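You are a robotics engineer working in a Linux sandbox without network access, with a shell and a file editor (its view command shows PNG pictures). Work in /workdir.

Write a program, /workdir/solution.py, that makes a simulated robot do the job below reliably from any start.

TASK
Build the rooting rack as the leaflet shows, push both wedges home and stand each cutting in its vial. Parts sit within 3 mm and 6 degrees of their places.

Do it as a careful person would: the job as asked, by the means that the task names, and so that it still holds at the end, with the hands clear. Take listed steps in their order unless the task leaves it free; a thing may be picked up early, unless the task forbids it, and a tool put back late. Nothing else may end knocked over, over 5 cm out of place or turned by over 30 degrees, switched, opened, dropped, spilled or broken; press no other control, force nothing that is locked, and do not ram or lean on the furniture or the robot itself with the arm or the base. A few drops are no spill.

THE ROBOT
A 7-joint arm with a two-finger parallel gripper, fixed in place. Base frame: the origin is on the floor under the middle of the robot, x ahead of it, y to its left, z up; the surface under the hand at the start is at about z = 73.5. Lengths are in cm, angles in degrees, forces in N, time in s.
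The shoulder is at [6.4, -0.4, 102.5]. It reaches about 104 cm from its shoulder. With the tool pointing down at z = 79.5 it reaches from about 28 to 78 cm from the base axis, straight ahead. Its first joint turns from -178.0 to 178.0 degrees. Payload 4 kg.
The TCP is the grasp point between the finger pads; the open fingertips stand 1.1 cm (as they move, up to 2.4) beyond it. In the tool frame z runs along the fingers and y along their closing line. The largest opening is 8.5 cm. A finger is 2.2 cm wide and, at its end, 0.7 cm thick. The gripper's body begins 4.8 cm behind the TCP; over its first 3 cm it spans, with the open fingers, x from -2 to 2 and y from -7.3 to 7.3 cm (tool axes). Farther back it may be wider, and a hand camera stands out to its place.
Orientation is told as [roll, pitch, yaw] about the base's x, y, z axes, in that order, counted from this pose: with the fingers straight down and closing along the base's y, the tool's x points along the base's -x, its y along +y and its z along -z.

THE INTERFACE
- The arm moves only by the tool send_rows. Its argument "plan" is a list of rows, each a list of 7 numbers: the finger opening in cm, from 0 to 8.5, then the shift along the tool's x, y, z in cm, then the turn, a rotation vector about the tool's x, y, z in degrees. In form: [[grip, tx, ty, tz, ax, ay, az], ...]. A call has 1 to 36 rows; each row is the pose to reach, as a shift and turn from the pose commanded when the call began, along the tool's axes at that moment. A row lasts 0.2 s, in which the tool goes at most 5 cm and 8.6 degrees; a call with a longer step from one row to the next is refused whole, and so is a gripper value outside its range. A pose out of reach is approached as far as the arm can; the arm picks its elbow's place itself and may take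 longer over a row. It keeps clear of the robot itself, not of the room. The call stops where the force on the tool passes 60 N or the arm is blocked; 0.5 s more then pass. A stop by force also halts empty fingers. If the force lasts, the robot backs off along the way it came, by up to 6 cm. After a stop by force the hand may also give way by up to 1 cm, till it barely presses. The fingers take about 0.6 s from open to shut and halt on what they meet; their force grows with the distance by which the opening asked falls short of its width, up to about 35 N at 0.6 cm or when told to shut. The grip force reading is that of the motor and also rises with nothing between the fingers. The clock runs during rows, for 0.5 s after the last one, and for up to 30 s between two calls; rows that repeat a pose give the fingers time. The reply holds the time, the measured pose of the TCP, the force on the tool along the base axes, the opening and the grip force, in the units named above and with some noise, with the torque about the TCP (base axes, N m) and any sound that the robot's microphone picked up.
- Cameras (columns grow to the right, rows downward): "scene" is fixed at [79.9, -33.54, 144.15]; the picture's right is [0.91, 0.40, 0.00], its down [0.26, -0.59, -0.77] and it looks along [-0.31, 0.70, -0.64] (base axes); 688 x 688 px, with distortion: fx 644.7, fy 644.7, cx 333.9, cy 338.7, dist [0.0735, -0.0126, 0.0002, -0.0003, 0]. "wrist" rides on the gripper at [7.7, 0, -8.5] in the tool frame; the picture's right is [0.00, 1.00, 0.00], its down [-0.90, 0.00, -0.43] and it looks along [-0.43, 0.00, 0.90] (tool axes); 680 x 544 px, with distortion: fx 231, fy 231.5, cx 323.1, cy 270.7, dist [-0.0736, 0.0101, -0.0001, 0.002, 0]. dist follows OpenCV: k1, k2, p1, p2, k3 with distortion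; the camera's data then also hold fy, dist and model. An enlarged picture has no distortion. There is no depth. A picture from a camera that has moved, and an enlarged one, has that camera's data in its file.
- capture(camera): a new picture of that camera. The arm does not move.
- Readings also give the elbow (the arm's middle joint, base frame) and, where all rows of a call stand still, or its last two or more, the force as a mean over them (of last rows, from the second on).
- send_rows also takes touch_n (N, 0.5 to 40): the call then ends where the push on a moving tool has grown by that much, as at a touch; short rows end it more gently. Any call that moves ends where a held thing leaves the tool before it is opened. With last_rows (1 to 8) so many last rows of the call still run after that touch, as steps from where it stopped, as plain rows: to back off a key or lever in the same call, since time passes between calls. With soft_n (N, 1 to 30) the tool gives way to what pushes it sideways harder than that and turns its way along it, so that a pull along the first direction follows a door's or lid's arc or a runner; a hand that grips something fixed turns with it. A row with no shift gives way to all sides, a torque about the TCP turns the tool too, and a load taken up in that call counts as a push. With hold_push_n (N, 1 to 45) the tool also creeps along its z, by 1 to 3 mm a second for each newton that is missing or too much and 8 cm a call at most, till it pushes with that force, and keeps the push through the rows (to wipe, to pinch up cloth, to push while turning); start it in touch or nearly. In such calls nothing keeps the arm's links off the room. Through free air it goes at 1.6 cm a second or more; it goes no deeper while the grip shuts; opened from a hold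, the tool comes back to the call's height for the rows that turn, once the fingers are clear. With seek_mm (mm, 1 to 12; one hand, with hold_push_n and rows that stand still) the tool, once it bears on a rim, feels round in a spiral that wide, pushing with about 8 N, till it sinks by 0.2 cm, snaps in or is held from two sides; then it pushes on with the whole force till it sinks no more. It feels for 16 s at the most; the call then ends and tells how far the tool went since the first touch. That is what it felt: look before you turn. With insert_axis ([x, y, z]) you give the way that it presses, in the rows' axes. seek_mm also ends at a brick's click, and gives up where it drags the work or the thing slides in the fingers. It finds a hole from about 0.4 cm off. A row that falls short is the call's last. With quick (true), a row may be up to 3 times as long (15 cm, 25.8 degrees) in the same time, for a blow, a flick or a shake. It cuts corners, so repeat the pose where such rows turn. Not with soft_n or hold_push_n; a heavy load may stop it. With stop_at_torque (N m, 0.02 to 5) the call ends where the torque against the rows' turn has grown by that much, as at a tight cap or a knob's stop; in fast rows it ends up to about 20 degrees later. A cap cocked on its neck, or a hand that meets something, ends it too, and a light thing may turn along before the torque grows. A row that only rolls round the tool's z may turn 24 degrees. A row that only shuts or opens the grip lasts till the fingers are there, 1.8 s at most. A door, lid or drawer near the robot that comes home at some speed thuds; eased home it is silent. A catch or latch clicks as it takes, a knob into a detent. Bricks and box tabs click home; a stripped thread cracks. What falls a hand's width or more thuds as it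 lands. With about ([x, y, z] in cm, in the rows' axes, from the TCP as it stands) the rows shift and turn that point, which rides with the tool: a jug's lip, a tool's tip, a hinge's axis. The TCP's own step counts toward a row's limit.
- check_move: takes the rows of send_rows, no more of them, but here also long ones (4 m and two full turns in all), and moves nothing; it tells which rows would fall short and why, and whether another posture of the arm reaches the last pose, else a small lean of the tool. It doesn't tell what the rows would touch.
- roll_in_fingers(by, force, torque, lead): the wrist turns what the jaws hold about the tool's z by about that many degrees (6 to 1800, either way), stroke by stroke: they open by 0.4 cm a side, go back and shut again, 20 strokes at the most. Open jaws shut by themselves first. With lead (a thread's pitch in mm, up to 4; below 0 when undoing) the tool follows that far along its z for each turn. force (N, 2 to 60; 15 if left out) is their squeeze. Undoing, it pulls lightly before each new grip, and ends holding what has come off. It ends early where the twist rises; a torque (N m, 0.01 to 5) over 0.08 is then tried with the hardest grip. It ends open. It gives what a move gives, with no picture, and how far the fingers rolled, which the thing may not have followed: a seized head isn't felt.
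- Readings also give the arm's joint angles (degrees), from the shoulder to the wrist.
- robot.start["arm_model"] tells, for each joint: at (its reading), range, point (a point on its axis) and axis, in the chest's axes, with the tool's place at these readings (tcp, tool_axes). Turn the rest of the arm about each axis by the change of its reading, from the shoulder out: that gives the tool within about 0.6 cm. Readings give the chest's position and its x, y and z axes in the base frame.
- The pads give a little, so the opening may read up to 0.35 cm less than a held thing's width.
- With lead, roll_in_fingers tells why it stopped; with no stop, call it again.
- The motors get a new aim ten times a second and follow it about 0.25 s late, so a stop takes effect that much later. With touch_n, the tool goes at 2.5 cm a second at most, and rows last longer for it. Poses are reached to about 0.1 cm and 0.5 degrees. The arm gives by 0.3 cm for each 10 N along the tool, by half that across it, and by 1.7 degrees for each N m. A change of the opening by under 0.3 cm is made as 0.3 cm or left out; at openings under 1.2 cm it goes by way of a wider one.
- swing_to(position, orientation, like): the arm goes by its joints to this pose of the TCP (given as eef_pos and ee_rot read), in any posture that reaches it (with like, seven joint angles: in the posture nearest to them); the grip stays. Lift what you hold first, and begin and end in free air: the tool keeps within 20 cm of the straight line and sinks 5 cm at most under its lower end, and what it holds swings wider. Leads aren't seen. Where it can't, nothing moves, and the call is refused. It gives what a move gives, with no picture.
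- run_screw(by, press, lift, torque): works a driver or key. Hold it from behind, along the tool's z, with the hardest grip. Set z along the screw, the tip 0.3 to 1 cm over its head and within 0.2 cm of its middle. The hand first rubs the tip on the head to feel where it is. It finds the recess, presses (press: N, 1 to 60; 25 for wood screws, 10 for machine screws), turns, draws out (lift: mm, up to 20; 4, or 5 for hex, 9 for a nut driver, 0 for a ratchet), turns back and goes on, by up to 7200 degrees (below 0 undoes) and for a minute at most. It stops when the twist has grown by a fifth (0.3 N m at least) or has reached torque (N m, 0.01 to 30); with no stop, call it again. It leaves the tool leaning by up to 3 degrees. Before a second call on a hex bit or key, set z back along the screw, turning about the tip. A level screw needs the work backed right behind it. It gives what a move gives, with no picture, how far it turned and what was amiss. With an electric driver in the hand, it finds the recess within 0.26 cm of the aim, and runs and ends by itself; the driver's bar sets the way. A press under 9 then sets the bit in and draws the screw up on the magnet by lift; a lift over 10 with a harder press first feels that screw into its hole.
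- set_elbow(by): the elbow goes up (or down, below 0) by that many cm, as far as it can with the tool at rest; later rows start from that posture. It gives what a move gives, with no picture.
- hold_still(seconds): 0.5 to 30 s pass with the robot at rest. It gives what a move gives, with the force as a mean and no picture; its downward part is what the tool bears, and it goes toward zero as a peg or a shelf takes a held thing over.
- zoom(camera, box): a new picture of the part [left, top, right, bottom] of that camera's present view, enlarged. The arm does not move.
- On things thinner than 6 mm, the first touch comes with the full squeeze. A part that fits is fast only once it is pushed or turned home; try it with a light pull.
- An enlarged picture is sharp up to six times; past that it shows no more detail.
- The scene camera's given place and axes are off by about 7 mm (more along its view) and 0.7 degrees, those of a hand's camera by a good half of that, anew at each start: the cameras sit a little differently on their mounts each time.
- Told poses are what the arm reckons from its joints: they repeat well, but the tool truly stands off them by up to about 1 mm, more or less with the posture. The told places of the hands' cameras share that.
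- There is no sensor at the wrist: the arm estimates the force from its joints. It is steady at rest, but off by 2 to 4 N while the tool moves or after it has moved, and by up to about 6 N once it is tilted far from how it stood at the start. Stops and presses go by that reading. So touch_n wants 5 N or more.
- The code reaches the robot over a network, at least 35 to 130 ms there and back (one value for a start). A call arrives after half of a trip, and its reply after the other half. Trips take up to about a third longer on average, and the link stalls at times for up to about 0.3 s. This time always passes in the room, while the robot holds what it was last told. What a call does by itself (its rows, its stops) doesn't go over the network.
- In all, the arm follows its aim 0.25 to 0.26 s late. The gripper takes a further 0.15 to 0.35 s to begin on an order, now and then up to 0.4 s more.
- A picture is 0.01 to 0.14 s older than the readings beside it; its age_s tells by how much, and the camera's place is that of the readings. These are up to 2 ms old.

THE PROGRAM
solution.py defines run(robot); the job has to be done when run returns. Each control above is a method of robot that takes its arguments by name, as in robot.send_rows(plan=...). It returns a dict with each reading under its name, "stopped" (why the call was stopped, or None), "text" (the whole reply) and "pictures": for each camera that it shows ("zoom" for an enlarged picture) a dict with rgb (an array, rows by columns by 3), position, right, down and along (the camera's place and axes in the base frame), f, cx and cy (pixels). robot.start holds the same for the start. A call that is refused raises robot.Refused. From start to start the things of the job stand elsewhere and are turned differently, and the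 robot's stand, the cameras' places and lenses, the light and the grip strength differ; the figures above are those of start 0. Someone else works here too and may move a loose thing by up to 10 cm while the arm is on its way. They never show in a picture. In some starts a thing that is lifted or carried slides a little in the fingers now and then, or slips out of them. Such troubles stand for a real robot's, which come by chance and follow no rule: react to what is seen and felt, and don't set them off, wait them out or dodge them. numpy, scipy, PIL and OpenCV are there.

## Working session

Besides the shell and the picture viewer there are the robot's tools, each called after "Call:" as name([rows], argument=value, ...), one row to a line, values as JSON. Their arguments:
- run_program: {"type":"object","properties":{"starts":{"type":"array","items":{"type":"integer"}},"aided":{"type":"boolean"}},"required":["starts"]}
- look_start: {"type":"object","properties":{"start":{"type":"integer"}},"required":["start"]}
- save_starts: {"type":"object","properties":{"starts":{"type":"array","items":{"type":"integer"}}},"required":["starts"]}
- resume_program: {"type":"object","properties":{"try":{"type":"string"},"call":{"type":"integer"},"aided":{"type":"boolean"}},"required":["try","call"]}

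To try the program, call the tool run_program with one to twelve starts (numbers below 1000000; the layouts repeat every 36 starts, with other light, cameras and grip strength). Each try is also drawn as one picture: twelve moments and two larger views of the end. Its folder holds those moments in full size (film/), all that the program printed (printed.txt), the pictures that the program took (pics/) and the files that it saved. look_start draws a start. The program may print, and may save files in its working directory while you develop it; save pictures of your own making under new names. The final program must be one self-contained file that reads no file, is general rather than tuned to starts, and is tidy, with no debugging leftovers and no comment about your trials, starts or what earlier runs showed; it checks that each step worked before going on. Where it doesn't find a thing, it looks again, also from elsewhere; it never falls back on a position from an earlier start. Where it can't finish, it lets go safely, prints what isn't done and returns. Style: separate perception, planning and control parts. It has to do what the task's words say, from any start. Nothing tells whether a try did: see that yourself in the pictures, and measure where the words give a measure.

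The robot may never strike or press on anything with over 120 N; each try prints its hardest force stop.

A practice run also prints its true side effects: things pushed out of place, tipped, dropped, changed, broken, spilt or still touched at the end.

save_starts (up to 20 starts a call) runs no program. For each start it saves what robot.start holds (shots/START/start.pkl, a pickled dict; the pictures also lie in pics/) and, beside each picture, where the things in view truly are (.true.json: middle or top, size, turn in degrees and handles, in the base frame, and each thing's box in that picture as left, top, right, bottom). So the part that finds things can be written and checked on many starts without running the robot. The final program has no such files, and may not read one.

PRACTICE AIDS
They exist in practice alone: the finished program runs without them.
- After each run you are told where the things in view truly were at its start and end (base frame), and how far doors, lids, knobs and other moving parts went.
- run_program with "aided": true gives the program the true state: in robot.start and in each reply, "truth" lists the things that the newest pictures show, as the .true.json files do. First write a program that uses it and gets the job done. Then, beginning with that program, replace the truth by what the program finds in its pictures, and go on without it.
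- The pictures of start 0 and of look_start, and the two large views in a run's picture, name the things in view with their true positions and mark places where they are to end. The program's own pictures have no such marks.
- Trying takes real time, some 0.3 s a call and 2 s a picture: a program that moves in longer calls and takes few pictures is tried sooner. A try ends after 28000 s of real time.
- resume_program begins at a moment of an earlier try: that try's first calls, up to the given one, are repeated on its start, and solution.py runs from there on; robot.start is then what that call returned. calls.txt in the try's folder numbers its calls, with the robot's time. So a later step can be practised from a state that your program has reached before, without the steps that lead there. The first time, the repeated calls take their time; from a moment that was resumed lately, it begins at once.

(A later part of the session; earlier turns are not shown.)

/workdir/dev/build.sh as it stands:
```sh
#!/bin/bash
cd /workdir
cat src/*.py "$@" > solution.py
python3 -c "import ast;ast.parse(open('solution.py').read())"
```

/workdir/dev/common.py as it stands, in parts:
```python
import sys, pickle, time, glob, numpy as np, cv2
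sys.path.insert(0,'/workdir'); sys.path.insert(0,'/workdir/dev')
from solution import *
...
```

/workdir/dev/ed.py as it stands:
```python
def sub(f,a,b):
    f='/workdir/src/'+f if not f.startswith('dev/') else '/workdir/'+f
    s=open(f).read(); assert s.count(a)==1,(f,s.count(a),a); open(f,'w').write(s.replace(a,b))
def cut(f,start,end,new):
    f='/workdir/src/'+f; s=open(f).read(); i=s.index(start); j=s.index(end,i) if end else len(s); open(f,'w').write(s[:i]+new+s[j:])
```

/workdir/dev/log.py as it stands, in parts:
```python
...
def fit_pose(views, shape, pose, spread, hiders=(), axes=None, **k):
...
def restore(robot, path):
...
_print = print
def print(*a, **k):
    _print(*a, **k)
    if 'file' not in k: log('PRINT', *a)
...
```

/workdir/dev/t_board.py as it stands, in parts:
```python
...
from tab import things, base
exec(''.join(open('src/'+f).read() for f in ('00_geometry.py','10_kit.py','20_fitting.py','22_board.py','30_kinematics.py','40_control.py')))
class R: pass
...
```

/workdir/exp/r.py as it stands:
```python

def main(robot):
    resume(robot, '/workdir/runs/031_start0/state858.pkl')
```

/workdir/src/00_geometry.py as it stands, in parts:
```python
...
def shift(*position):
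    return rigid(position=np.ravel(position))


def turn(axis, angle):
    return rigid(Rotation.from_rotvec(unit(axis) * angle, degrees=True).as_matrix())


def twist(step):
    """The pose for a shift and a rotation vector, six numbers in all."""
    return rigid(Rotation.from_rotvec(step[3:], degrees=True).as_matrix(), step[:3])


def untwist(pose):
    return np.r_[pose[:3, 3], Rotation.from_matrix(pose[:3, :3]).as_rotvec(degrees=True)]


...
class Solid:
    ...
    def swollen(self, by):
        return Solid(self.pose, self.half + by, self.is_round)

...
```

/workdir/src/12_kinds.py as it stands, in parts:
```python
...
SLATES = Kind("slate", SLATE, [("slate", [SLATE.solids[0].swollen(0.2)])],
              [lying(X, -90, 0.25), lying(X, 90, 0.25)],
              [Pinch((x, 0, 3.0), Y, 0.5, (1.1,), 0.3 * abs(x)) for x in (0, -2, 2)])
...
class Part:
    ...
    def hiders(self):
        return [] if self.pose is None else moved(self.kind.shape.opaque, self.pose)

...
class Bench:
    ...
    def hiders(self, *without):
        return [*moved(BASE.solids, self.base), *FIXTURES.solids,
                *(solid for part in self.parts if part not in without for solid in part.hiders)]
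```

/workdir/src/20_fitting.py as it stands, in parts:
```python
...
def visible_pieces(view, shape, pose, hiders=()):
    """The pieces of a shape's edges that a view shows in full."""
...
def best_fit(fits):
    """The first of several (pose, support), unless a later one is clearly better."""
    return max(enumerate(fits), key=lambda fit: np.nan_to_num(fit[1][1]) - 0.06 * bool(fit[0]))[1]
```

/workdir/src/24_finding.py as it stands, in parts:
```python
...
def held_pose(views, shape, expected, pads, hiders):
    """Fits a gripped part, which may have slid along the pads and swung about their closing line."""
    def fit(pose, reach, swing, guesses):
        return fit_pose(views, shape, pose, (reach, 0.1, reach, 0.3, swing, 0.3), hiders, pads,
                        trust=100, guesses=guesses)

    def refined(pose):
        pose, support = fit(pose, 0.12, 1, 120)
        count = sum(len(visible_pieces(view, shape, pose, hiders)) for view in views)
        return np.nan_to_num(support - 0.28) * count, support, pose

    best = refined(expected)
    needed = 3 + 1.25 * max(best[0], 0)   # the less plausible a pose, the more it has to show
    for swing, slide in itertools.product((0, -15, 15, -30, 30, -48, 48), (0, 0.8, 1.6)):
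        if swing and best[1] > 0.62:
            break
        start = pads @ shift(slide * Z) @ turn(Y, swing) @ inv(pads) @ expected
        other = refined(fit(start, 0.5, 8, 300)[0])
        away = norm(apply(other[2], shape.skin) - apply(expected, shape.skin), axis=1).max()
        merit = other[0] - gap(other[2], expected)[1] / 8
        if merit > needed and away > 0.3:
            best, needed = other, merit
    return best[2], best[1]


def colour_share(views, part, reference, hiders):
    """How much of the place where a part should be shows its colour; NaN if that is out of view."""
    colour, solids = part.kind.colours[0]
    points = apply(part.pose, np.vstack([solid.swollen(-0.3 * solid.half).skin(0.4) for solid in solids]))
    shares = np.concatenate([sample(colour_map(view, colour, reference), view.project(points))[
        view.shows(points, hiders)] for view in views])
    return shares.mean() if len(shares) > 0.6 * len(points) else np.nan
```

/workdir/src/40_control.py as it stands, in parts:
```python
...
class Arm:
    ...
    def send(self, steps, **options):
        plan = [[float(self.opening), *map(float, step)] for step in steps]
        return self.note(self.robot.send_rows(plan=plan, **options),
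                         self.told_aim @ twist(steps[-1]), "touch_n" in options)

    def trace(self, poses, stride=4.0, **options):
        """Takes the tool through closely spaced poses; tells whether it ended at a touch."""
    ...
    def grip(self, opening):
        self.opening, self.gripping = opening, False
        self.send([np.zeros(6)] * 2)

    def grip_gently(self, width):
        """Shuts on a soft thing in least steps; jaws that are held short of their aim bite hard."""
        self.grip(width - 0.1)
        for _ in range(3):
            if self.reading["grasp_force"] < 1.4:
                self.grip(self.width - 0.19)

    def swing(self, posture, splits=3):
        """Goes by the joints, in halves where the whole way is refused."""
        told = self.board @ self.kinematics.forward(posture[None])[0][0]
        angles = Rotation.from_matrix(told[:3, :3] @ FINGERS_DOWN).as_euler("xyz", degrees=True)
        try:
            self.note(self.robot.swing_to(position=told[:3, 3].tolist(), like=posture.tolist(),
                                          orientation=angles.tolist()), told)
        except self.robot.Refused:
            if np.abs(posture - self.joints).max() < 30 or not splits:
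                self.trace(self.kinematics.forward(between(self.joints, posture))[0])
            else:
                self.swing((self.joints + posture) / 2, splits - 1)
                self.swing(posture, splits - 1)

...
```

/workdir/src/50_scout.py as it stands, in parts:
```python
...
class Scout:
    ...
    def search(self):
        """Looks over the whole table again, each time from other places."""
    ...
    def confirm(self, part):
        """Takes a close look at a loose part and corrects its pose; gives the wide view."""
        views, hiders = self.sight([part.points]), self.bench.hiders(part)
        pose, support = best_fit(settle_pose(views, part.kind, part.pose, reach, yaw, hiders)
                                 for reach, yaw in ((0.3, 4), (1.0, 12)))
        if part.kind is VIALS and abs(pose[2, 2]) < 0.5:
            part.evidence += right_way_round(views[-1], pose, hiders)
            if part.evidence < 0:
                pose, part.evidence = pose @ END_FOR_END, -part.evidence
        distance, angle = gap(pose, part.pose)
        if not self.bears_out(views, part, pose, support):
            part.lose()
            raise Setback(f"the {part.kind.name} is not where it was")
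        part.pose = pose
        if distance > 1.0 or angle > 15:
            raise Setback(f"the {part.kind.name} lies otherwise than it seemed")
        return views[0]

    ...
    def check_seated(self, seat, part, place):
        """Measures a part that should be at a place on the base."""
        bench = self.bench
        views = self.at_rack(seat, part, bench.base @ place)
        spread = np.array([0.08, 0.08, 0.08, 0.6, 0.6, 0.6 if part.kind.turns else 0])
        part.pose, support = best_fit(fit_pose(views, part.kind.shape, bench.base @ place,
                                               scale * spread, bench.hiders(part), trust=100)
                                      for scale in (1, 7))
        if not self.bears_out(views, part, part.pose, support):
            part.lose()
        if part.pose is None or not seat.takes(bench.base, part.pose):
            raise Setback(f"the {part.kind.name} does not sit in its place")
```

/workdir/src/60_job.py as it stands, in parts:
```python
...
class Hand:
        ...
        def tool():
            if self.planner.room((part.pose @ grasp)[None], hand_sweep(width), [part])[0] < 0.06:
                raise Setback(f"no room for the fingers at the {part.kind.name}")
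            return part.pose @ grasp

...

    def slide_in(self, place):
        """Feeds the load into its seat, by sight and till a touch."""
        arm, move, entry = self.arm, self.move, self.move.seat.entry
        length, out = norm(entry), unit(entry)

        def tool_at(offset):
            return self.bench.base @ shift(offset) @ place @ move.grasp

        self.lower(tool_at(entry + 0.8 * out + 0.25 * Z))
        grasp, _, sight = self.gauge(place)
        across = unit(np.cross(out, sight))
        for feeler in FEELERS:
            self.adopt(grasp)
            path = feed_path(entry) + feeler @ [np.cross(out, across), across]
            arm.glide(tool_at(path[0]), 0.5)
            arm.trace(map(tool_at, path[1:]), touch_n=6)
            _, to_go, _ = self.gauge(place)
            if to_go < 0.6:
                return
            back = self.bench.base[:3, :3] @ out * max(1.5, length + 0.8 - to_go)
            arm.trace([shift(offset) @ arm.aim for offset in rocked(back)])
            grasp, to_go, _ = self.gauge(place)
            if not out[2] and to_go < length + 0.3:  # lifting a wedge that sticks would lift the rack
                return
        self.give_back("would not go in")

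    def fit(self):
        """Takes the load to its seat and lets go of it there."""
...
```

```bash
cd /workdir && cat > /tmp/e1.py <<'EOF'
import sys; sys.path.insert(0,'/workdir/dev')
from ed import *
cut('40_control.py','    def grip_gently(self, width):','    def swing(self','''    def grip_gently(self, width):
        """Shuts on a soft thing by one least step from just clear of it.

        Jaws that go on from a touch, or that are held well short of their aim, bite hard.
        """
        for clear in width + np.array([0.03, -0.07, -0.17, -0.27]):
            for opening in (clear, clear - 0.19):
                self.grip(opening)
                if self.reading["grasp_force"] > 0.8:
                    return
            self.grip(width + 0.6)

''')
sub('40_control.py','''self.told_aim @ twist(steps[-1]), "touch_n" in options)''','''self.told_aim @ twist(steps[-1]), "touch_n" in options or not np.any(steps))''')
cut('24_finding.py','    def fit(pose, reach, swing, guesses):','        away = norm(','''    def fit(pose, reach, swing, **search):
        return fit_pose(views, shape, pose, (reach, 0.1, reach, 0.3, swing, 0.3), hiders, pads,
                        **search)

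    def refined(pose):
        pose, support = fit(pose, 0.12, 1, trust=100)
        count = sum(len(visible_pieces(view, shape, pose, hiders)) for view in views)
        return np.nan_to_num(support - 0.28) * count, support, pose

    best = refined(expected)
    needed = 3 + 1.25 * max(best[0], 0)   # the less plausible a pose, the more it has to show
    for swing, slide, aside in itertools.product((0, -15, 15, -30, 30, -48, 48), (0, 0.8, 1.6),
                                                 (0, -0.7, 0.7)):
        if swing and (aside or best[1] > 0.62):
            continue
        start = pads @ shift(aside, 0, slide) @ turn(Y, swing) @ inv(pads) @ expected
        other = refined(fit(start, 0.5, 8, trust=15, guesses=300)[0])
''')
sub('50_scout.py','((0.3, 4), (1.0, 12))','((0.3, 4), (0.1, 1), (1.0, 12))')
sub('24_finding.py','solid.swollen(-0.3 * solid.half)','solid.swollen(-0.5 * solid.half)')
sub('60_job.py','if to_go < 0.6:','if to_go < (0.3 if out[2] else 0.6):')
EOF
python3 /tmp/e1.py; dev/build.sh; cat dev/t_cs.py; cat dev/common.py; cat dev/show2.py
```

```text
from common import *
import collections
for run in sys.argv[1:]:
    F=load_fits(run); seen=set(); out=[]
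    for f in F:
        if f['who']=='check_seated' and f['calls'][0] not in seen:
            seen.add(f['calls'][0]); V=f['get'](); sp=np.array(f['spread']); sh=f['shape']
            fits=[fit_pose(V,sh,f['pose'],sp,f['hiders'],trust=100)]
            wide=fit_pose(V,sh,f['pose'],7*sp,f['hiders'],trust=5,guesses=400)[0]
            fits.append(fit_pose(V,sh,wide,sp,f['hiders'],trust=100))
            mid=sh.skin.mean(0)*Z
            d=[norm(apply(p,mid)-apply(f['pose'],mid)) for p,s in fits]
            if d[1]>0.2 and fits[1][1]>fits[0][1]+0.02 or run=='031_start4' and f['name']=='SLATE': print(run,f['name'],f['calls'][0],np.round(d,2),np.round([s for p,s in fits],2),untwist(inv(f['pose'])@fits[1][0]),flush=True)
    print(run,len(seen))
    if run=='031_start4':
        for f in F:
            if f['who']=='confirm' and f['name']=='SLATE' and f['spread'][0]<0.5:
                V=f['get'](); print(f['calls'],[(np.round(s,2),p[0,3].round(2)) for p,s in (settle_pose(V,SLATES,SLATE_REST,r,y,f['hiders']) for r,y in ((0.1,1),(0.3,4),(1,12)))])
import sys, pickle, time, glob, numpy as np, cv2
sys.path.insert(0,'/workdir'); sys.path.insert(0,'/workdir/dev')
from solution import *
from mont import mont
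np.set_printoptions(suppress=True,linewidth=170,precision=2)
class R: pass
def load(path,cal=True):
    d=pickle.load(open(path,'rb')); r=R(); r.start=d['start']; arm=Arm(r); arm.set_board(d['board'])
    cam=lambda p: rigid(Rotation.from_matrix(np.c_[p['right'],p['down'],p['along']]).as_matrix(),p['position'])
    mount=inv(told_tool(r.start))@cam(r.start['pictures']['wrist'])
    views=[arm.view(p,'wrist') for p,_ in d['pics']]
    for v in views: v.told=(v.told[0],v.told[0]@inv(mount)); arm.locate(v)
    if cal:
        board,sup=fit_pose(views,LANDMARKS,np.eye(4),(1.2,1.2,0.4,0,0,1.2))
        arm.set_board(arm.board@board); [arm.locate(v) for v in views]
        b,m,sup=calibrate(views)
        arm.set_board(arm.board@b); arm.mount_errors['wrist']=m; [arm.locate(v) for v in views]
        d['sup']=sup
    return d,arm,views
def bgr(v): return cv2.cvtColor(np.clip(v.rgb,0,255).astype(np.uint8),cv2.COLOR_RGB2BGR)
def truths(d,arm):
    out=[]; by=untwist(arm.board)[5]
    for t in d['truth']:
        p=apply(inv(arm.board),t['centre'])
        if not any(n==t['name'] and norm(p-q)<0.5 for n,q,_,_ in out): out.append((t['name'],p,(t['yaw']-by+180)%360-180,t['tilt']))
    return out
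SURVEYS=['runs/008_start0/survey.pkl']+sorted(glob.glob('runs/009_*/survey.pkl'),key=lambda s:int(s.split('start')[1].split('/')[0]))
def overlay(v,shape,pose,hiders=(),size=400,green=False,pad=1.3,others=()):
    uv=v.project(apply(pose,shape.skin)); lo,hi=np.clip(uv.min(0),0,v.size),np.clip(uv.max(0),0,v.size); c=(lo+hi)/2; h=max((hi-lo).max()/2*pad,10); k=size/(2*h)
    M=np.array([[k,0,size/2-k*c[0]],[0,k,size/2-k*c[1]]])
    src=bgr(v) if not green else cv2.cvtColor(np.clip(128+greenness(v.rgb)*500,0,255).astype(np.uint8),cv2.COLOR_GRAY2BGR)
    im=cv2.warpAffine(src,M,(size,size),flags=cv2.INTER_CUBIC)
    for sh,po,col in ((shape,pose,(0,0,255)),*[(a,b,(255,255,0)) for a,b in others]):
        for pc in visible_pieces(v,sh,po,hiders):
            for q in (v.project(apply(po,pc[::3]))@M[:,:2].T+M[:,2]):
                if 0<=q[0]<size-1 and 0<=q[1]<size-1: im[int(round(q[1])),int(round(q[0]))]=col; im[int(round(q[1]))+(q[1]<size-2),int(round(q[0]))]=col
    return im
import solution as SOL, os
def load_fits(run):
    F=pickle.load(open(f'runs/{run}/fits.pkl','rb')); cache={}
    files=sorted((f for f in os.listdir(f'runs/{run}/pics') if f.endswith('.png') and not f.startswith('000')),key=lambda f:int(f.split('_')[0]))
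    names={c:[f] for c,f in zip(pickle.load(open(f'runs/{run}/piccalls.pkl','rb')),files)}; names[0]=['000_scene.png','000_wrist.png']
    def view(d,off=0):
        v=View.__new__(View); v.__dict__.update(d); c=d['call']-off
        fn=[n for n in names[c] if c or v.name in n][0]
        v.rgb=np.float32(cv2.imread(f'runs/{run}/pics/{fn}')[...,::-1])
        return v
    for f in F:
        f['get']=lambda off=0,f=f:[view(d,off) for d in f['views']]; f['calls']=[d['call'] for d in f['views']]
        f['name']=f['shape'] if isinstance(f['shape'],str) else 'rack'
        f['shape']=getattr(SOL,f['shape']) if isinstance(f['shape'],str) else Shape(f['shape'],BASE.solids)
        f['hiders']=[Solid(*h) for h in f['hiders']]
    return F
from common import *
# show2 RUN call[:who]... : whole picture with fitted rack and (cyan) part
run=sys.argv[1]; F=load_fits(run); ims=[]; size=int(os.environ.get('SZ',760))
for a in sys.argv[2:]:
    c,_,who=a.partition(':'); c=int(c)
    fs=[f for f in F if c in f['calls'] and who in f['who']]; f=fs[0]; v=f['get']()[f['calls'].index(c)]
    k=size/v.size[0]; im=cv2.resize(bgr(v),None,fx=k,fy=k,interpolation=cv2.INTER_CUBIC)
    po=f['pose'] if os.environ.get('IN') else f['out']
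    for pc in visible_pieces(v,f['shape'],po,f['hiders']):
        for q in (v.project(apply(po,pc[::2]))+0.5)*k-0.5: cv2.circle(im,(int(round(q[0])),int(round(q[1]))),1,(0,0,255),-1)
    cv2.putText(im,f"{c} {f['who']} {f['s']:.2f}",(4,14),0,0.5,(255,255,255)); ims.append(cv2.copyMakeBorder(im,0,size-len(im),0,0,0))
n=int(os.environ.get('COLS',2))
while len(ims)%n: ims.append(0*ims[0])
cv2.imwrite('view/a.png',np.vstack([np.hstack(ims[i:i+n]) for i in range(0,len(ims),n)]))
```

```bash
cd /workdir && dev/lg 031_start9 340 440 | head -120
```

```text
#340 send_ n6 {'touch_n': 6} t453 [-9.55 0.16 11.91] F [-1.3 0.9 -0.7] g 2.76 20.0 
#344 held VIAL [341, 342, 344] [ 0.01 0.02 0.01 -0.01 -0.09 0. ] s0.56 at [-9.57 0.04 0.8 ]
#345 send_ n1 t456 [-9.54 0.14 11.8 ] F [-1.7 1.3 0.4] g 3.95 0.1 
#346 send_ n4 t457 [-9.55 0.15 14.83] F [-2. 1.8 -2.6] g 3.95 0.0 
#350 fit check_seated VIAL [347, 348, 350] [ 0.01 0.01 -0.01 -0.04 0. -0. ] s0.61 at [-9.59 0.01 0.79]
#350 fit check_seated VIAL [347, 348, 350] [ 0.02 0.05 -0.01 0.13 -0.04 -0. ] s0.63 at [-9.59 0.05 0.79]
#350 SEATED vial 1 [0.02 0.04]
#351 send_ n1 t459 [-9.54 0.14 14.81] F [-2. 1.8 -2.5] g 3.95 0.1 
#351 PLAN vial 2 ('vial', ([-25.88, -10.35, 0. ]), '>', ([-3.2, 0. , 0.8]), True, (2.8), 0, 0, (0.1))
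#352 send_ n1 t461 [-9.54 0.14 14.81] F [-2.1 1.9 -2.5] g 3.95 0.1 
#353 swing n0 t473 [-25.84 -10.39 16.71] F [-1.2 1.9 -0.6] g 3.95 0.1 
#354 send_ n1 t474 [-25.86 -10.34 14.74] F [-0.6 1.4 -0.4] g 3.95 0.1 
#356 fit confirm VIAL [355, 356] [-0.06 0.01 0. 0. 0. 0. ] s0.49 at [-25.94 -10.34 0. ]
#356 fit confirm VIAL [355, 356] [-0.06 0.01 0. 0. 0. 0. ] s0.49 at [-25.94 -10.34 0. ]
#357 send_ n2 {'touch_n': 8.0} t476 [-25.9 -10.39 11.06] F [-1.1 0.7 -0.2] g 3.95 0.0 
#358 send_ n1 t477 [-25.91 -10.39 11.1 ] F [-0.4 0.5 -1. ] g 2.73 19.2 
#359 send_ n3 t479 [-25.95 -10.3 12.59] F [-0.7 1. -0.7] g 2.73 19.9 
#360 send_ n4 t480 [-25.93 -10.37 23.59] F [-1.6 0.6 -1.3] g 2.73 19.8 
#361 swing n0 t482 [-3.17 0.03 27.53] F [-1.1 3.3 -0.5] g 2.73 20.1 
#362 send_ n2 t483 [-3.25 -0.03 23.62] F [-1.3 1. -0.2] g 2.73 20.0 
#366 held VIAL [363, 364, 366] [-0.01 0.02 0. -0.01 0.18 0. ] s0.51 at [-3.19 -0.03 12.55]
#367 send_ n2 {'touch_n': 8.0} t487 [-3.16 0.04 21.12] F [ 0.8 2.3 -0.7] g 2.73 20.3 
#371 held VIAL [368, 369, 371] [ 0. 0.04 0.01 -0.07 0.22 0. ] s0.49 at [-3.08 -0.04 10.04]
#372 send_ n2 t491 [-3.21 0.07 20.4 ] F [ 0.5 2.8 -0.4] g 2.73 19.7 
#373 send_ n29 {'touch_n': 6} t493 [-3.15 0.11 19.64] F [-1.8 3.4 -0.4] g 2.73 19.7 stopped in row 9: the force on the tool changed by as much as was aske
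#377 held VIAL [374, 375, 377] [-0.02 -0.03 0.03 0.01 0.02 0. ] s0.51 at [-3.22 0.06 8.54]
#378 send_ n29 t502 [-3.19 0.07 21.12] F [-0.9 2.4 -1.7] g 2.73 19.9 
#382 held VIAL [379, 380, 382] [ 0.02 0. 0.02 -0.01 0.08 -0. ] s0.51 at [-3.23 -0. 10.02]
#383 send_ n2 t506 [-3.19 0.07 20.36] F [-0.6 2.6 0.5] g 2.73 19.9 
#384 send_ n29 {'touch_n': 6} t512 [-3.14 0. 12.79] F [-1.3 1. 0.7] g 2.73 19.3 stopped in row 29: the force on the tool changed by as much as was ask
#388 held VIAL [385, 386, 388] [-0.01 -0.03 -0.01 0.02 -0. -0. ] s0.54 at [-3.11 -0. 1.7 ]
#389 send_ n29 t520 [-3.17 0.05 20.98] F [ 1.4 0.6 -0.7] g 2.73 20.1 
#393 held VIAL [390, 391, 393] [-0.02 -0.01 0.02 0.03 -0.14 -0. ] s0.51 at [-3.18 0.05 9.87]
#394 send_ n2 t524 [-3.27 0.11 20.44] F [-0.1 2.4 -3.1] g 2.73 20.3 
#395 send_ n29 {'touch_n': 6} t526 [-3.22 0.14 19.66] F [ 1.5 2. -0.1] g 2.73 19.9 stopped in row 9: the force on the tool changed by as much as was aske
#399 held VIAL [396, 397, 399] [ 0.03 0.01 0.02 -0.02 0.17 0. ] s0.50 at [-3.24 0.05 8.53]
#400 send_ n29 t535 [-3.23 0.09 21.17] F [-0.8 1.8 -1.7] g 2.73 20.4 
#404 held VIAL [401, 402, 404] [-0. 0. 0.02 0. 0.14 -0. ] s0.50 at [-3.3 0.02 10.04]
#405 send_ n2 t539 [-3.02 -0.08 20.4 ] F [-2.5 1.4 -1.2] g 2.73 20.0 
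#406 send_ n29 {'touch_n': 6} t541 [-3.1 -0.04 19.66] F [-2.1 2.1 1.6] g 2.73 19.8 stopped in row 9: the force on the tool changed by as much as was aske
#410 held VIAL [407, 408, 410] [-0.02 -0.01 -0.01 0. 0.12 0. ] s0.50 at [-3.1 -0.02 8.54]
#411 send_ n29 t550 [-3.07 0.03 21.16] F [ 0.7 0.6 -2.4] g 2.73 20.0 
#415 held VIAL [412, 413, 415] [-0.01 0.02 -0. -0.02 -0. 0. ] s0.49 at [-3.07 0.02 10.03]
#416 send_ n2 t554 [-3.09 0.21 20.4 ] F [-0.4 0.5 -1.9] g 2.73 19.7 
#417 send_ n29 {'touch_n': 6} t560 [-3.11 0.11 12.8 ] F [-1.1 1.5 -0.8] g 2.73 20.3 stopped in row 29: the force on the tool changed by as much as was ask
#421 held VIAL [418, 419, 421] [ 0.01 0.01 -0.01 0.03 0.13 -0. ] s0.55 at [-3.16 0.01 1.68]
#422 send_ n29 t568 [-3.15 0.18 21.01] F [-0.2 1.5 -0.8] g 2.73 20.2 
#426 held VIAL [423, 424, 426] [ 0.01 0.01 -0. -0.01 0.13 -0. ] s0.51 at [-3.2 0.1 9.89]
#427 send_ n2 t572 [-3.15 0.01 20.46] F [-0.3 1.5 0.2] g 2.73 19.8 
#428 send_ n29 {'touch_n': 6} t574 [-3.17 0.03 19.63] F [-0. 1.2 -1.5] g 2.73 19.9 stopped in row 10: the force on the tool changed by as much as was ask
#432 held VIAL [429, 430, 432] [-0.02 -0.01 -0.01 -0.06 -0.07 0. ] s0.48 at [-3.23 -0.03 8.51]
#433 send_ n29 t583 [-3.22 -0.03 21.15] F [-0.3 2.3 -2.2] g 2.73 20.0 
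#437 held VIAL [434, 435, 437] [-0. -0.05 0.01 -0.01 -0.02 0. ] s0.50 at [-3.26 -0.06 10.01]
#437 PRINT vial 2: the vial would not go in
#438 send_ n1 t587 [-3.2 -0.01 23.68] F [-0.1 2.6 -1.7] g 2.73 19.6 
#439 send_ n2 t588 [-3.2 -0.07 27.68] F [-1.3 2.2 -1.8] g 2.73 20.3 
#440 send_ n10 t591 [-15.97 -13.97 23.58] F [-1.9 3.1 0.9] g 2.68 20.3 
```

```bash
cd /workdir && cat > dev/stops.py <<'EOF'
import re,sys,collections
res=collections.defaultdict(list)
for r in sys.argv[1:]:
    L=open(f'runs/{r}/log.txt').read().split('\n')
    for i,l in enumerate(L):
        if "{'touch_n': 6}" in l and 'stopped in row' in l:
            row=re.search(r'row (\d+)',l).group(1); n=re.search(r'send_ n(\d+)',l).group(1)
            for m in L[i+1:i+12]:
                if 'send_' in m: break
                if ' held ' in m:
                    at=re.search(r'at \[(.*)\]',m).group(1).split(); k=m.split()[2]
                    res[k].append((float(at[2]),row+'/'+n,r[4:].replace('start','s')+l.split()[0],re.search(r'F \[(.*?)\]',l).group(1).split())); break
for k,v in res.items():
    print(k,len(v)); print('  ',' '.join(f"{a:.2f}({b})" for a,b,c,f in sorted(v)))
EOF
python3 dev/stops.py $(ls runs | grep -E '^0(29|30|31)_')
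```

```text
CHEEK 7
   2.94(9/13) 2.96(9/13) 2.97(8/13) 2.97(9/13) 2.99(8/13) 3.01(8/13) 3.02(8/13)
VIAL 43
   1.17(5/6) 1.36(5/6) 1.40(6/6) 1.50(28/29) 1.50(4/6) 1.51(6/6) 1.59(28/29) 1.60(3/6) 1.60(7/11) 1.62(7/11) 1.68(29/29) 1.70(29/29) 1.73(29/29) 1.76(28/29) 1.81(29/29) 1.89(27/29) 8.40(10/29) 8.44(9/29) 8.48(9/29) 8.49(9/29) 8.50(10/29) 8.50(9/29) 8.51(10/29) 8.51(10/29) 8.51(10/29) 8.51(9/29) 8.52(9/29) 8.53(9/29) 8.53(9/29) 8.54(9/29) 8.54(9/29) 8.54(9/29) 8.54(9/29) 8.55(9/29) 8.56(10/29) 8.56(9/29) 8.59(9/29) 8.99(7/29) 8.99(8/29) 9.00(8/29) 9.01(7/29) 9.01(8/29) 9.01(8/29)
CUTTING 1
   11.96(27/27)
SLATE 2
   0.84(14/14) 1.28(12/14)
```

```bash
cd /workdir && ls runs/031_start9 | head -30; cat > exp/v1.py <<'EOF'

def main(robot):
    job = restore(robot, '/workdir/runs/031_start9/state351.pkl'); arm = job.arm
    arm.opening = 1.8
    P = arm.tool; _print('at', P[:3,3])
    def go(d, n=2):
        g = inv(arm.aim) @ shift(np.array(d)) @ P
        arm.send([untwist(g)] * n)
        return np.round(arm.board[:3, :3].T @ arm.reading['force'], 1), (arm.tool - P)[:3, 3]
    for z in (0.15, 0, -0.07, -0.14, -0.21, 0.2):
        _print(z, *go((0, 0, z), 4))
    for y in (-0.16, -0.08, 0, 0.08, 0.16):
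        row = []
        for x in (-0.16, -0.08, 0, 0.08, 0.16):
            f0, _ = go((x, y, 0.2), 4); f1, p = go((x, y, -0.16), 4); go((x, y, 0.2), 1)
            row.append(f"{f0[0]:4.1f},{f0[1]:4.1f},{f1[2]-f0[2]:4.1f}")
        _print(y, ' | '.join(row))
EOF
dev/build.sh dev/log.py exp/v1.py; sed -n 370,376p runs/031_start9/calls.txt | cut -c1-150
```

```text
calls.txt
film
film.png
fits.pkl
log.txt
piccalls.pkl
pics
printed.txt
solution.py
state1026.pkl
state105.pkl
state141.pkl
state181.pkl
state202.pkl
state237.pkl
state248.pkl
state25.pkl
state271.pkl
state307.pkl
state318.pkl
state351.pkl
state455.pkl
state553.pkl
state586.pkl
state620.pkl
state643.pkl
state691.pkl
state70.pkl
state705.pkl
state740.pkl
370 487.6 s capture
371 487.7 s zoom
372 490.8 s send_rows
373 493.2 s send_rows
374 493.3 s capture
375 493.4 s zoom
376 493.5 s capture
```

Call:
resume_program(try="031_start9", call=373)

```text
start 9: the program ran to its end; ended at 592 s after 81 calls; force stops 0; side effects: rack vial2 is still touched; picture: runs/044_start9/film.png
truly, at the start (base frame, cm): side cheek middle [59.7, 21.0, 79.6], turned -90.0 degrees; locking wedge middle [47.2, 5.1, 75.4], turned 37.0 degrees; side cheek middle [59.7, -24.0, 79.6], turned -90.0 degrees; locking wedge middle [39.9, -36.4, 75.4], turned -162.0 degrees; top rail middle [40.7, -1.5, 76.1], turned -90.0 degrees; rooting vial middle [42.3, 37.9, 79.9], turned 75.0 degrees; tradescantia cutting middle [54.9, -38.2, 75.8], turned 158.0 degrees; rooting vial middle [74.4, 26.2, 74.9], turned -88.0 degrees; pothos cutting middle [48.2, -3.7, 75.8], turned 3.0 degrees; rooting vial middle [47.8, 24.4, 79.9], turned 89.0 degrees; coleus cutting middle [51.7, -29.2, 75.8], turned 123.0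 degrees; rooting vial middle [66.5, 10.3, 79.9], turned 4.0 degrees; philodendron cutting middle [45.5, -41.4, 75.8], turned -96.0 degrees; slate sign middle [60.7, 32.0, 76.8], turned -90.0 degrees; work board middle [50.9, -1.5, 76.6], turned -90.0 degrees; rooting rack base middle [58.1, -1.5, 75.4], turned -90.0 degrees
truly, at the end (base frame, cm): side cheek middle [58.3, 12.2, 80.3], turned -90.0 degrees; locking wedge middle [58.4, 12.4, 84.4], turned -90.0 degrees; side cheek middle [58.3, -15.4, 80.3], turned -90.0 degrees; locking wedge middle [58.3, -15.7, 84.4], turned 90.0 degrees; top rail middle [58.3, -1.6, 82.9], turned -90.0 degrees; rooting vial middle [42.3, 37.9, 79.9], turned 75.0 degrees; tradescantia cutting middle [54.9, -38.2, 75.8], turned 158.0 degrees; rooting vial middle [74.4, 26.2, 74.9], turned -88.0 degrees; pothos cutting middle [46.1, -14.6, 75.8], turned 0.0 degrees; rooting vial middle [58.4, 1.5, 88.6], turned 90.0 degrees; coleus cutting middle [51.7, -29.2, 75.8], turned 123.0 degrees; rooting vial middle [58.3, 8.1, 80.7], turned 18.0 degrees; philodendron cutting middle [45.5, -41.4, 75.8], turned -96.0 degrees; slate sign middle [54.7, -1.5, 77.2], turned -90.0 degrees; rooting rack base middle [58.2, -1.5, 75.4], turned -90.0 degrees; work board middle [50.9, -1.5, 76.6], turned -90.0 degrees
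at [-3.16  0.1  19.66]
0.15 [-1.4  2.3 -1.1] [-0.03  0.02  0.13]
0 [ 1.2  1.6 -0.8] [ 0.06 -0.06  0.  ]
-0.07 [ 0.1  2.2 -0.1] [-0.    0.01 -0.12]
-0.14 [0.1 2.2 0. ] [ 0.01  0.01 -0.11]
-0.21 [-0.6  2.8 -0.4] [ 0.   -0.01 -0.22]
0.2 [-0.6  2.  -2.7] [ 0.   -0.01  0.14]
-0.16 -0.8, 2.0, 4.5 | -1.5, 2.9, 1.1 | -1.3, 0.7,-1.1 | -2.5, 1.1, 0.2 | -3.7, 1.0, 3.6
-0.08  0.5,-0.7, 4.6 |  1.0, 2.0,-0.3 | -0.4, 1.8, 2.9 | -1.5, 1.3, 1.3 | -0.6, 0.6, 0.4
0 -0.0, 2.5, 2.4 | -0.9, 1.1, 3.4 | -0.4, 3.0, 2.2 | -0.0, 1.5, 3.3 | -2.5, 1.3,-2.1
0.08  1.0, 1.6, 2.7 | -0.8, 0.8, 4.5 | -0.7, 2.7, 2.0 | -1.4, 2.1, 3.6 | -2.7, 0.3, 3.9
0.16  0.4,-0.8, 3.5 |  1.0, 1.1, 2.4 | -0.6, 2.8, 2.9 | -0.6, 2.2, 2.8 | -1.3, 2.0, 1.1
calls 432 real 477 t 591.8
```

```bash
cd /workdir && cat > /tmp/e2.py <<'EOF'
import sys; sys.path.insert(0,'/workdir/dev')
from ed import *
sub('60_job.py','''    def slide_in(self, place):''','''    def feed(self, tools, pushes):
        """Follows tool poses till a touch; pushes on down from one that may only be a rub."""
        for _ in range(pushes):
            if not self.arm.trace(tools, touch_n=6):
                return
            below = [tool for tool in tools if tool[2, 3] < self.arm.tool[2, 3] - 0.05]
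            if not 2 < len(below) < len(tools) - 1:
                return
            tools = below

    def slide_in(self, place):''')
sub('60_job.py','''            arm.trace(map(tool_at, path[1:]), touch_n=6)
''','''            self.feed([*map(tool_at, path[1:])], 4 if out[2] else 1)
''')
sub('50_scout.py','''        part.pose, support = best_fit(fit_pose(views, part.kind.shape, bench.base @ place,
                                               scale * spread, bench.hiders(part), trust=100)
                                      for scale in (1, 7))
''','''
        def fit(pose, scale, **search):
            return fit_pose(views, part.kind.shape, pose, scale * spread, bench.hiders(part), **search)

        fits = [fit(bench.base @ place, scale, trust=100) for scale in (1, 7)]
        if part.kind is SLATES:  # it can come to rest on an end of its slot
            fits.append(fit(fit(bench.base @ place, 7, trust=5, guesses=400)[0], 1, trust=100))
        part.pose, support = best_fit(fits)
''')
EOF
python3 /tmp/e2.py; dev/build.sh dev/log.py exp/r.py; dev/lg 031_start4 100 150 | head -60
```

```text
#100 send_ n1 t145 [-33.5 2.51 14.96] F [1.1 0.8 2.1] g 8.53 0.1 
#101 swing n0 t149 [17.89 -8.99 23.03] F [-1.2 2.3 0.1] g 8.53 0.1 
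#103 swing n0 t152 [-10.24 -8.96 24.01] F [1.3 0.6 1.1] g 8.53 0.0 
#105 swing n0 t155 [-41.08 -6.89 23.07] F [0.2 1.4 0.3] g 8.53 0.1 
#107 swing n0 t160 [-32.23 -5.96 22.96] F [0.2 1.1 0.1] g 8.53 0.0 
#109 swing n0 t164 [-2.14 -5.92 23.01] F [-2. 0.6 -0.5] g 8.53 0.0 
#111 swing n0 t167 [28.8 -5.96 20.99] F [-1.1 0.5 0.2] g 8.53 0.0 
#113 swing n0 t172 [35.78 -6.92 21. ] F [-0.8 -0.2 -0.4] g 8.53 0.1 
#115 send_ n15 t176 [ 5.79 -9.02 24. ] F [-0.6 -0.3 -0.7] g 8.53 0.0 
#117 swing n0 t179 [-24.2 -6.98 23.01] F [ 0.9 0.5 -1.3] g 8.53 0.1 
#118 found vial (([-41.09, 5.44, 0. ]), ([0., 0., 1.])) 0.39
#118 fit near VIAL [102, 104, 106, 108] [ 0.18 -0.1 -0.11 -0.87 -1.28 0. ] s0.50 at [-40.88 5.31 -0.11]
#118 PLAN slate ('slate', ([-33.94, 2.54, 0.4 ]), '>', ([ 0. , -3.5, 0.8]), True, (0.5), 0, 0, (0.2))
#119 send_ n1 t187 [-24.16 -6.95 23.01] F [ 1. 0.5 -1.3] g 1.77 0.1 
#120 swing n0 t196 [-33.95 2.6 14.93] F [ 0.4 -0.7 0.6] g 1.77 0.1 
#122 fit confirm SLATE [121, 122] [-0.07 -0.02 0. 0. 0. 0.09] s0.59 at [-34.01 2.52 0.4 ]
#122 fit confirm SLATE [121, 122] [-0.07 -0.02 0. 0. 0. 0.08] s0.62 at [-34.01 2.52 0.4 ]
#122 PRINT slate: the slate is not where it was
#123 send_ n1 t197 [-33.94 2.58 14.91] F [ 0.3 -0.7 0.8] g 1.77 0.2 
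#124 send_ n1 t198 [-33.95 2.59 14.92] F [ 0.3 -0.6 0.8] g 8.53 0.1 
#125 swing n0 t202 [ 20.24 -14.05 24. ] F [-1.3 2.1 0.8] g 8.53 0.0 
#127 swing n0 t206 [ -7.82 -14.07 24.98] F [0.9 1.4 1.1] g 8.53 0.0 
#129 swing n0 t209 [-38.67 -11.94 23.98] F [-0.1 0.9 0.4] g 8.53 0.1 
#131 swing n0 t214 [-29.66 -10.94 24.02] F [-1.9 0.5 0.2] g 8.53 0.1 
#133 swing n0 t218 [ 0.16 -11.01 24.02] F [-0.5 1.2 0.7] g 8.53 0.0 
#135 swing n0 t221 [ 31.2 -11.01 21.95] F [-1. 0.9 0.1] g 8.53 0.0 
#137 swing n0 t227 [ 38.19 -12.04 22. ] F [0. 0.6 0.9] g 8.53 0.1 
#139 send_ n16 t231 [ 8.16 -13.98 25.01] F [ 1.6 -0.4 0.2] g 8.53 0.1 
#141 swing n0 t234 [-21.84 -12.03 24. ] F [2.3 1. 0.8] g 8.53 0.1 
#142 found slate None 0.0
#142 fit near SLATE [126, 128, 130, 132] [ 0.53 -0. 0.11 2.07 -0.22 -0.44] s0.64 at [-33.41 2.54 0.51]
#142 PLAN slate ('slate', ([-33.41, 2.54, 0.51]), '>', ([ 0. , -3.5, 0.8]), True, (0.5), 2, 0, (0.6))
#143 send_ n1 t241 [-21.82 -12.01 24. ] F [2.4 1.2 0.8] g 1.68 0.0 
#144 swing n0 t249 [-33.44 2.34 17.04] F [ 1.1 -0.3 0.7] g 1.68 0.1 
#145 send_ n1 t250 [-33.42 2.37 14.98] F [ 0.4 -0.3 0.3] g 1.68 0.1 
#147 fit confirm SLATE [146, 147] [-0.44 0.09 0. -0. -0. 0.55] s0.63 at [-33.85 2.63 0.51]
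#147 fit confirm SLATE [146, 147] [-0.52 0.09 0. -0. 0. 0.54] s0.59 at [-33.93 2.63 0.51]
#148 send_ n4 {'touch_n': 8.0} t254 [-33.91 2.44 7.28] F [-0.1 0.9 2.5] g 1.68 0.1 
#150 fit confirm SLATE [149, 150] [-0.44 -0.01 0. 0. -0. 0.24] s0.54 at [-34.3 2.62 0.51]
#150 fit confirm SLATE [149, 150] [-0.44 -0.01 0. 0. 0. 0.25] s0.56 at [-34.3 2.62 0.51]
```

Call:
resume_program(try="031_start0", call=867)

```text
start 0: the program ran to its end; ended at 2013 s after 432 calls; force stops 0; side effects: rack cutting0 broken; picture: runs/045_start0/film.png
truly, at the start (base frame, cm): side cheek middle [37.9, 60.6, 79.6], turned -45.0 degrees; locking wedge middle [26.0, 53.2, 75.4], turned -36.0 degrees; side cheek middle [69.8, 28.7, 79.6], turned -45.0 degrees; locking wedge middle [34.3, 49.9, 75.4], turned -43.0 degrees; top rail middle [40.4, 31.2, 76.1], turned -45.0 degrees; rooting vial middle [28.7, 66.8, 79.9], turned -136.0 degrees; tradescantia cutting middle [75.2, 24.7, 75.8], turned -2.0 degrees; rooting vial middle [36.1, 83.1, 74.9], turned 136.0 degrees; pothos cutting middle [45.0, 38.3, 75.8], turned 13.0 degrees; rooting vial middle [21.6, 69.7, 79.9], turned -154.0 degrees; coleus cutting middle [64.0, 1.5, 75.8], turned 114.0 degrees; rooting vial middle [18.3, 51.0, 79.9], turned -27.0 degrees; philodendron cutting middle [73.7, 8.9, 75.8], turned -62.0 degrees; slate sign middle [30.9, 69.0, 76.8], turned -45.0 degrees; work board middle [47.7, 38.5, 76.6], turned -45.0 degrees; rooting rack base middle [52.8, 43.6, 75.4], turned -45.0 degrees
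truly, at the end (base frame, cm): side cheek middle [43.0, 53.3, 80.2], turned -45.0 degrees; locking wedge middle [42.9, 53.5, 84.4], turned -45.0 degrees; side cheek middle [62.5, 33.8, 80.2], turned -45.0 degrees; locking wedge middle [62.7, 33.7, 84.4], turned 135.0 degrees; top rail middle [52.8, 43.6, 82.9], turned -45.0 degrees; rooting vial middle [55.1, 41.3, 80.7], turned -180.0 degrees; tradescantia cutting middle [46.1, 50.4, 87.8], turned 93.0 degrees; rooting vial middle [59.6, 36.8, 80.7], turned 28.0 degrees; pothos cutting middle [50.6, 45.9, 87.7], turned 156.0 degrees; rooting vial middle [50.6, 45.9, 80.7], turned 158.0 degrees; coleus cutting middle [55.2, 41.4, 87.7], turned -161.0 degrees; rooting vial middle [46.0, 50.4, 80.7], turned -71.0 degrees; philodendron cutting middle [59.2, 48.0, 75.7], turned 91.0 degrees; slate sign middle [50.3, 41.1, 77.2], turned -45.0 degrees; work board middle [47.7, 38.5, 76.6], turned -45.0 degrees; rooting rack base middle [52.8, 43.6, 75.4], turned -45.0 degrees
yellow cutting: it slipped out of the fingers
yellow cutting: no yellow cutting is to be had
yellow cutting: no yellow cutting is to be had
yellow cutting: no yellow cutting is to be had
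yellow cutting: no yellow cutting is to be had
yellow cutting: no yellow cutting is to be had
yellow cutting: no yellow cutting is to be had
yellow cutting: no yellow cutting is to be had
yellow cutting: no yellow cutting is to be had
yellow cutting: no yellow cutting is to be had
yellow cutting: no yellow cutting is to be had
yellow cutting: no yellow cutting is to be had
yellow cutting: no yellow cutting is to be had
yellow cutting: no yellow cutting is to be had
yellow cutting: no yellow cutting is to be had
yellow cutting: no yellow cutting is to be had
Giving up: the yellow cutting could not be fitted.
Not done: yellow cutting
calls 1290 real 705 t 2013.1
```

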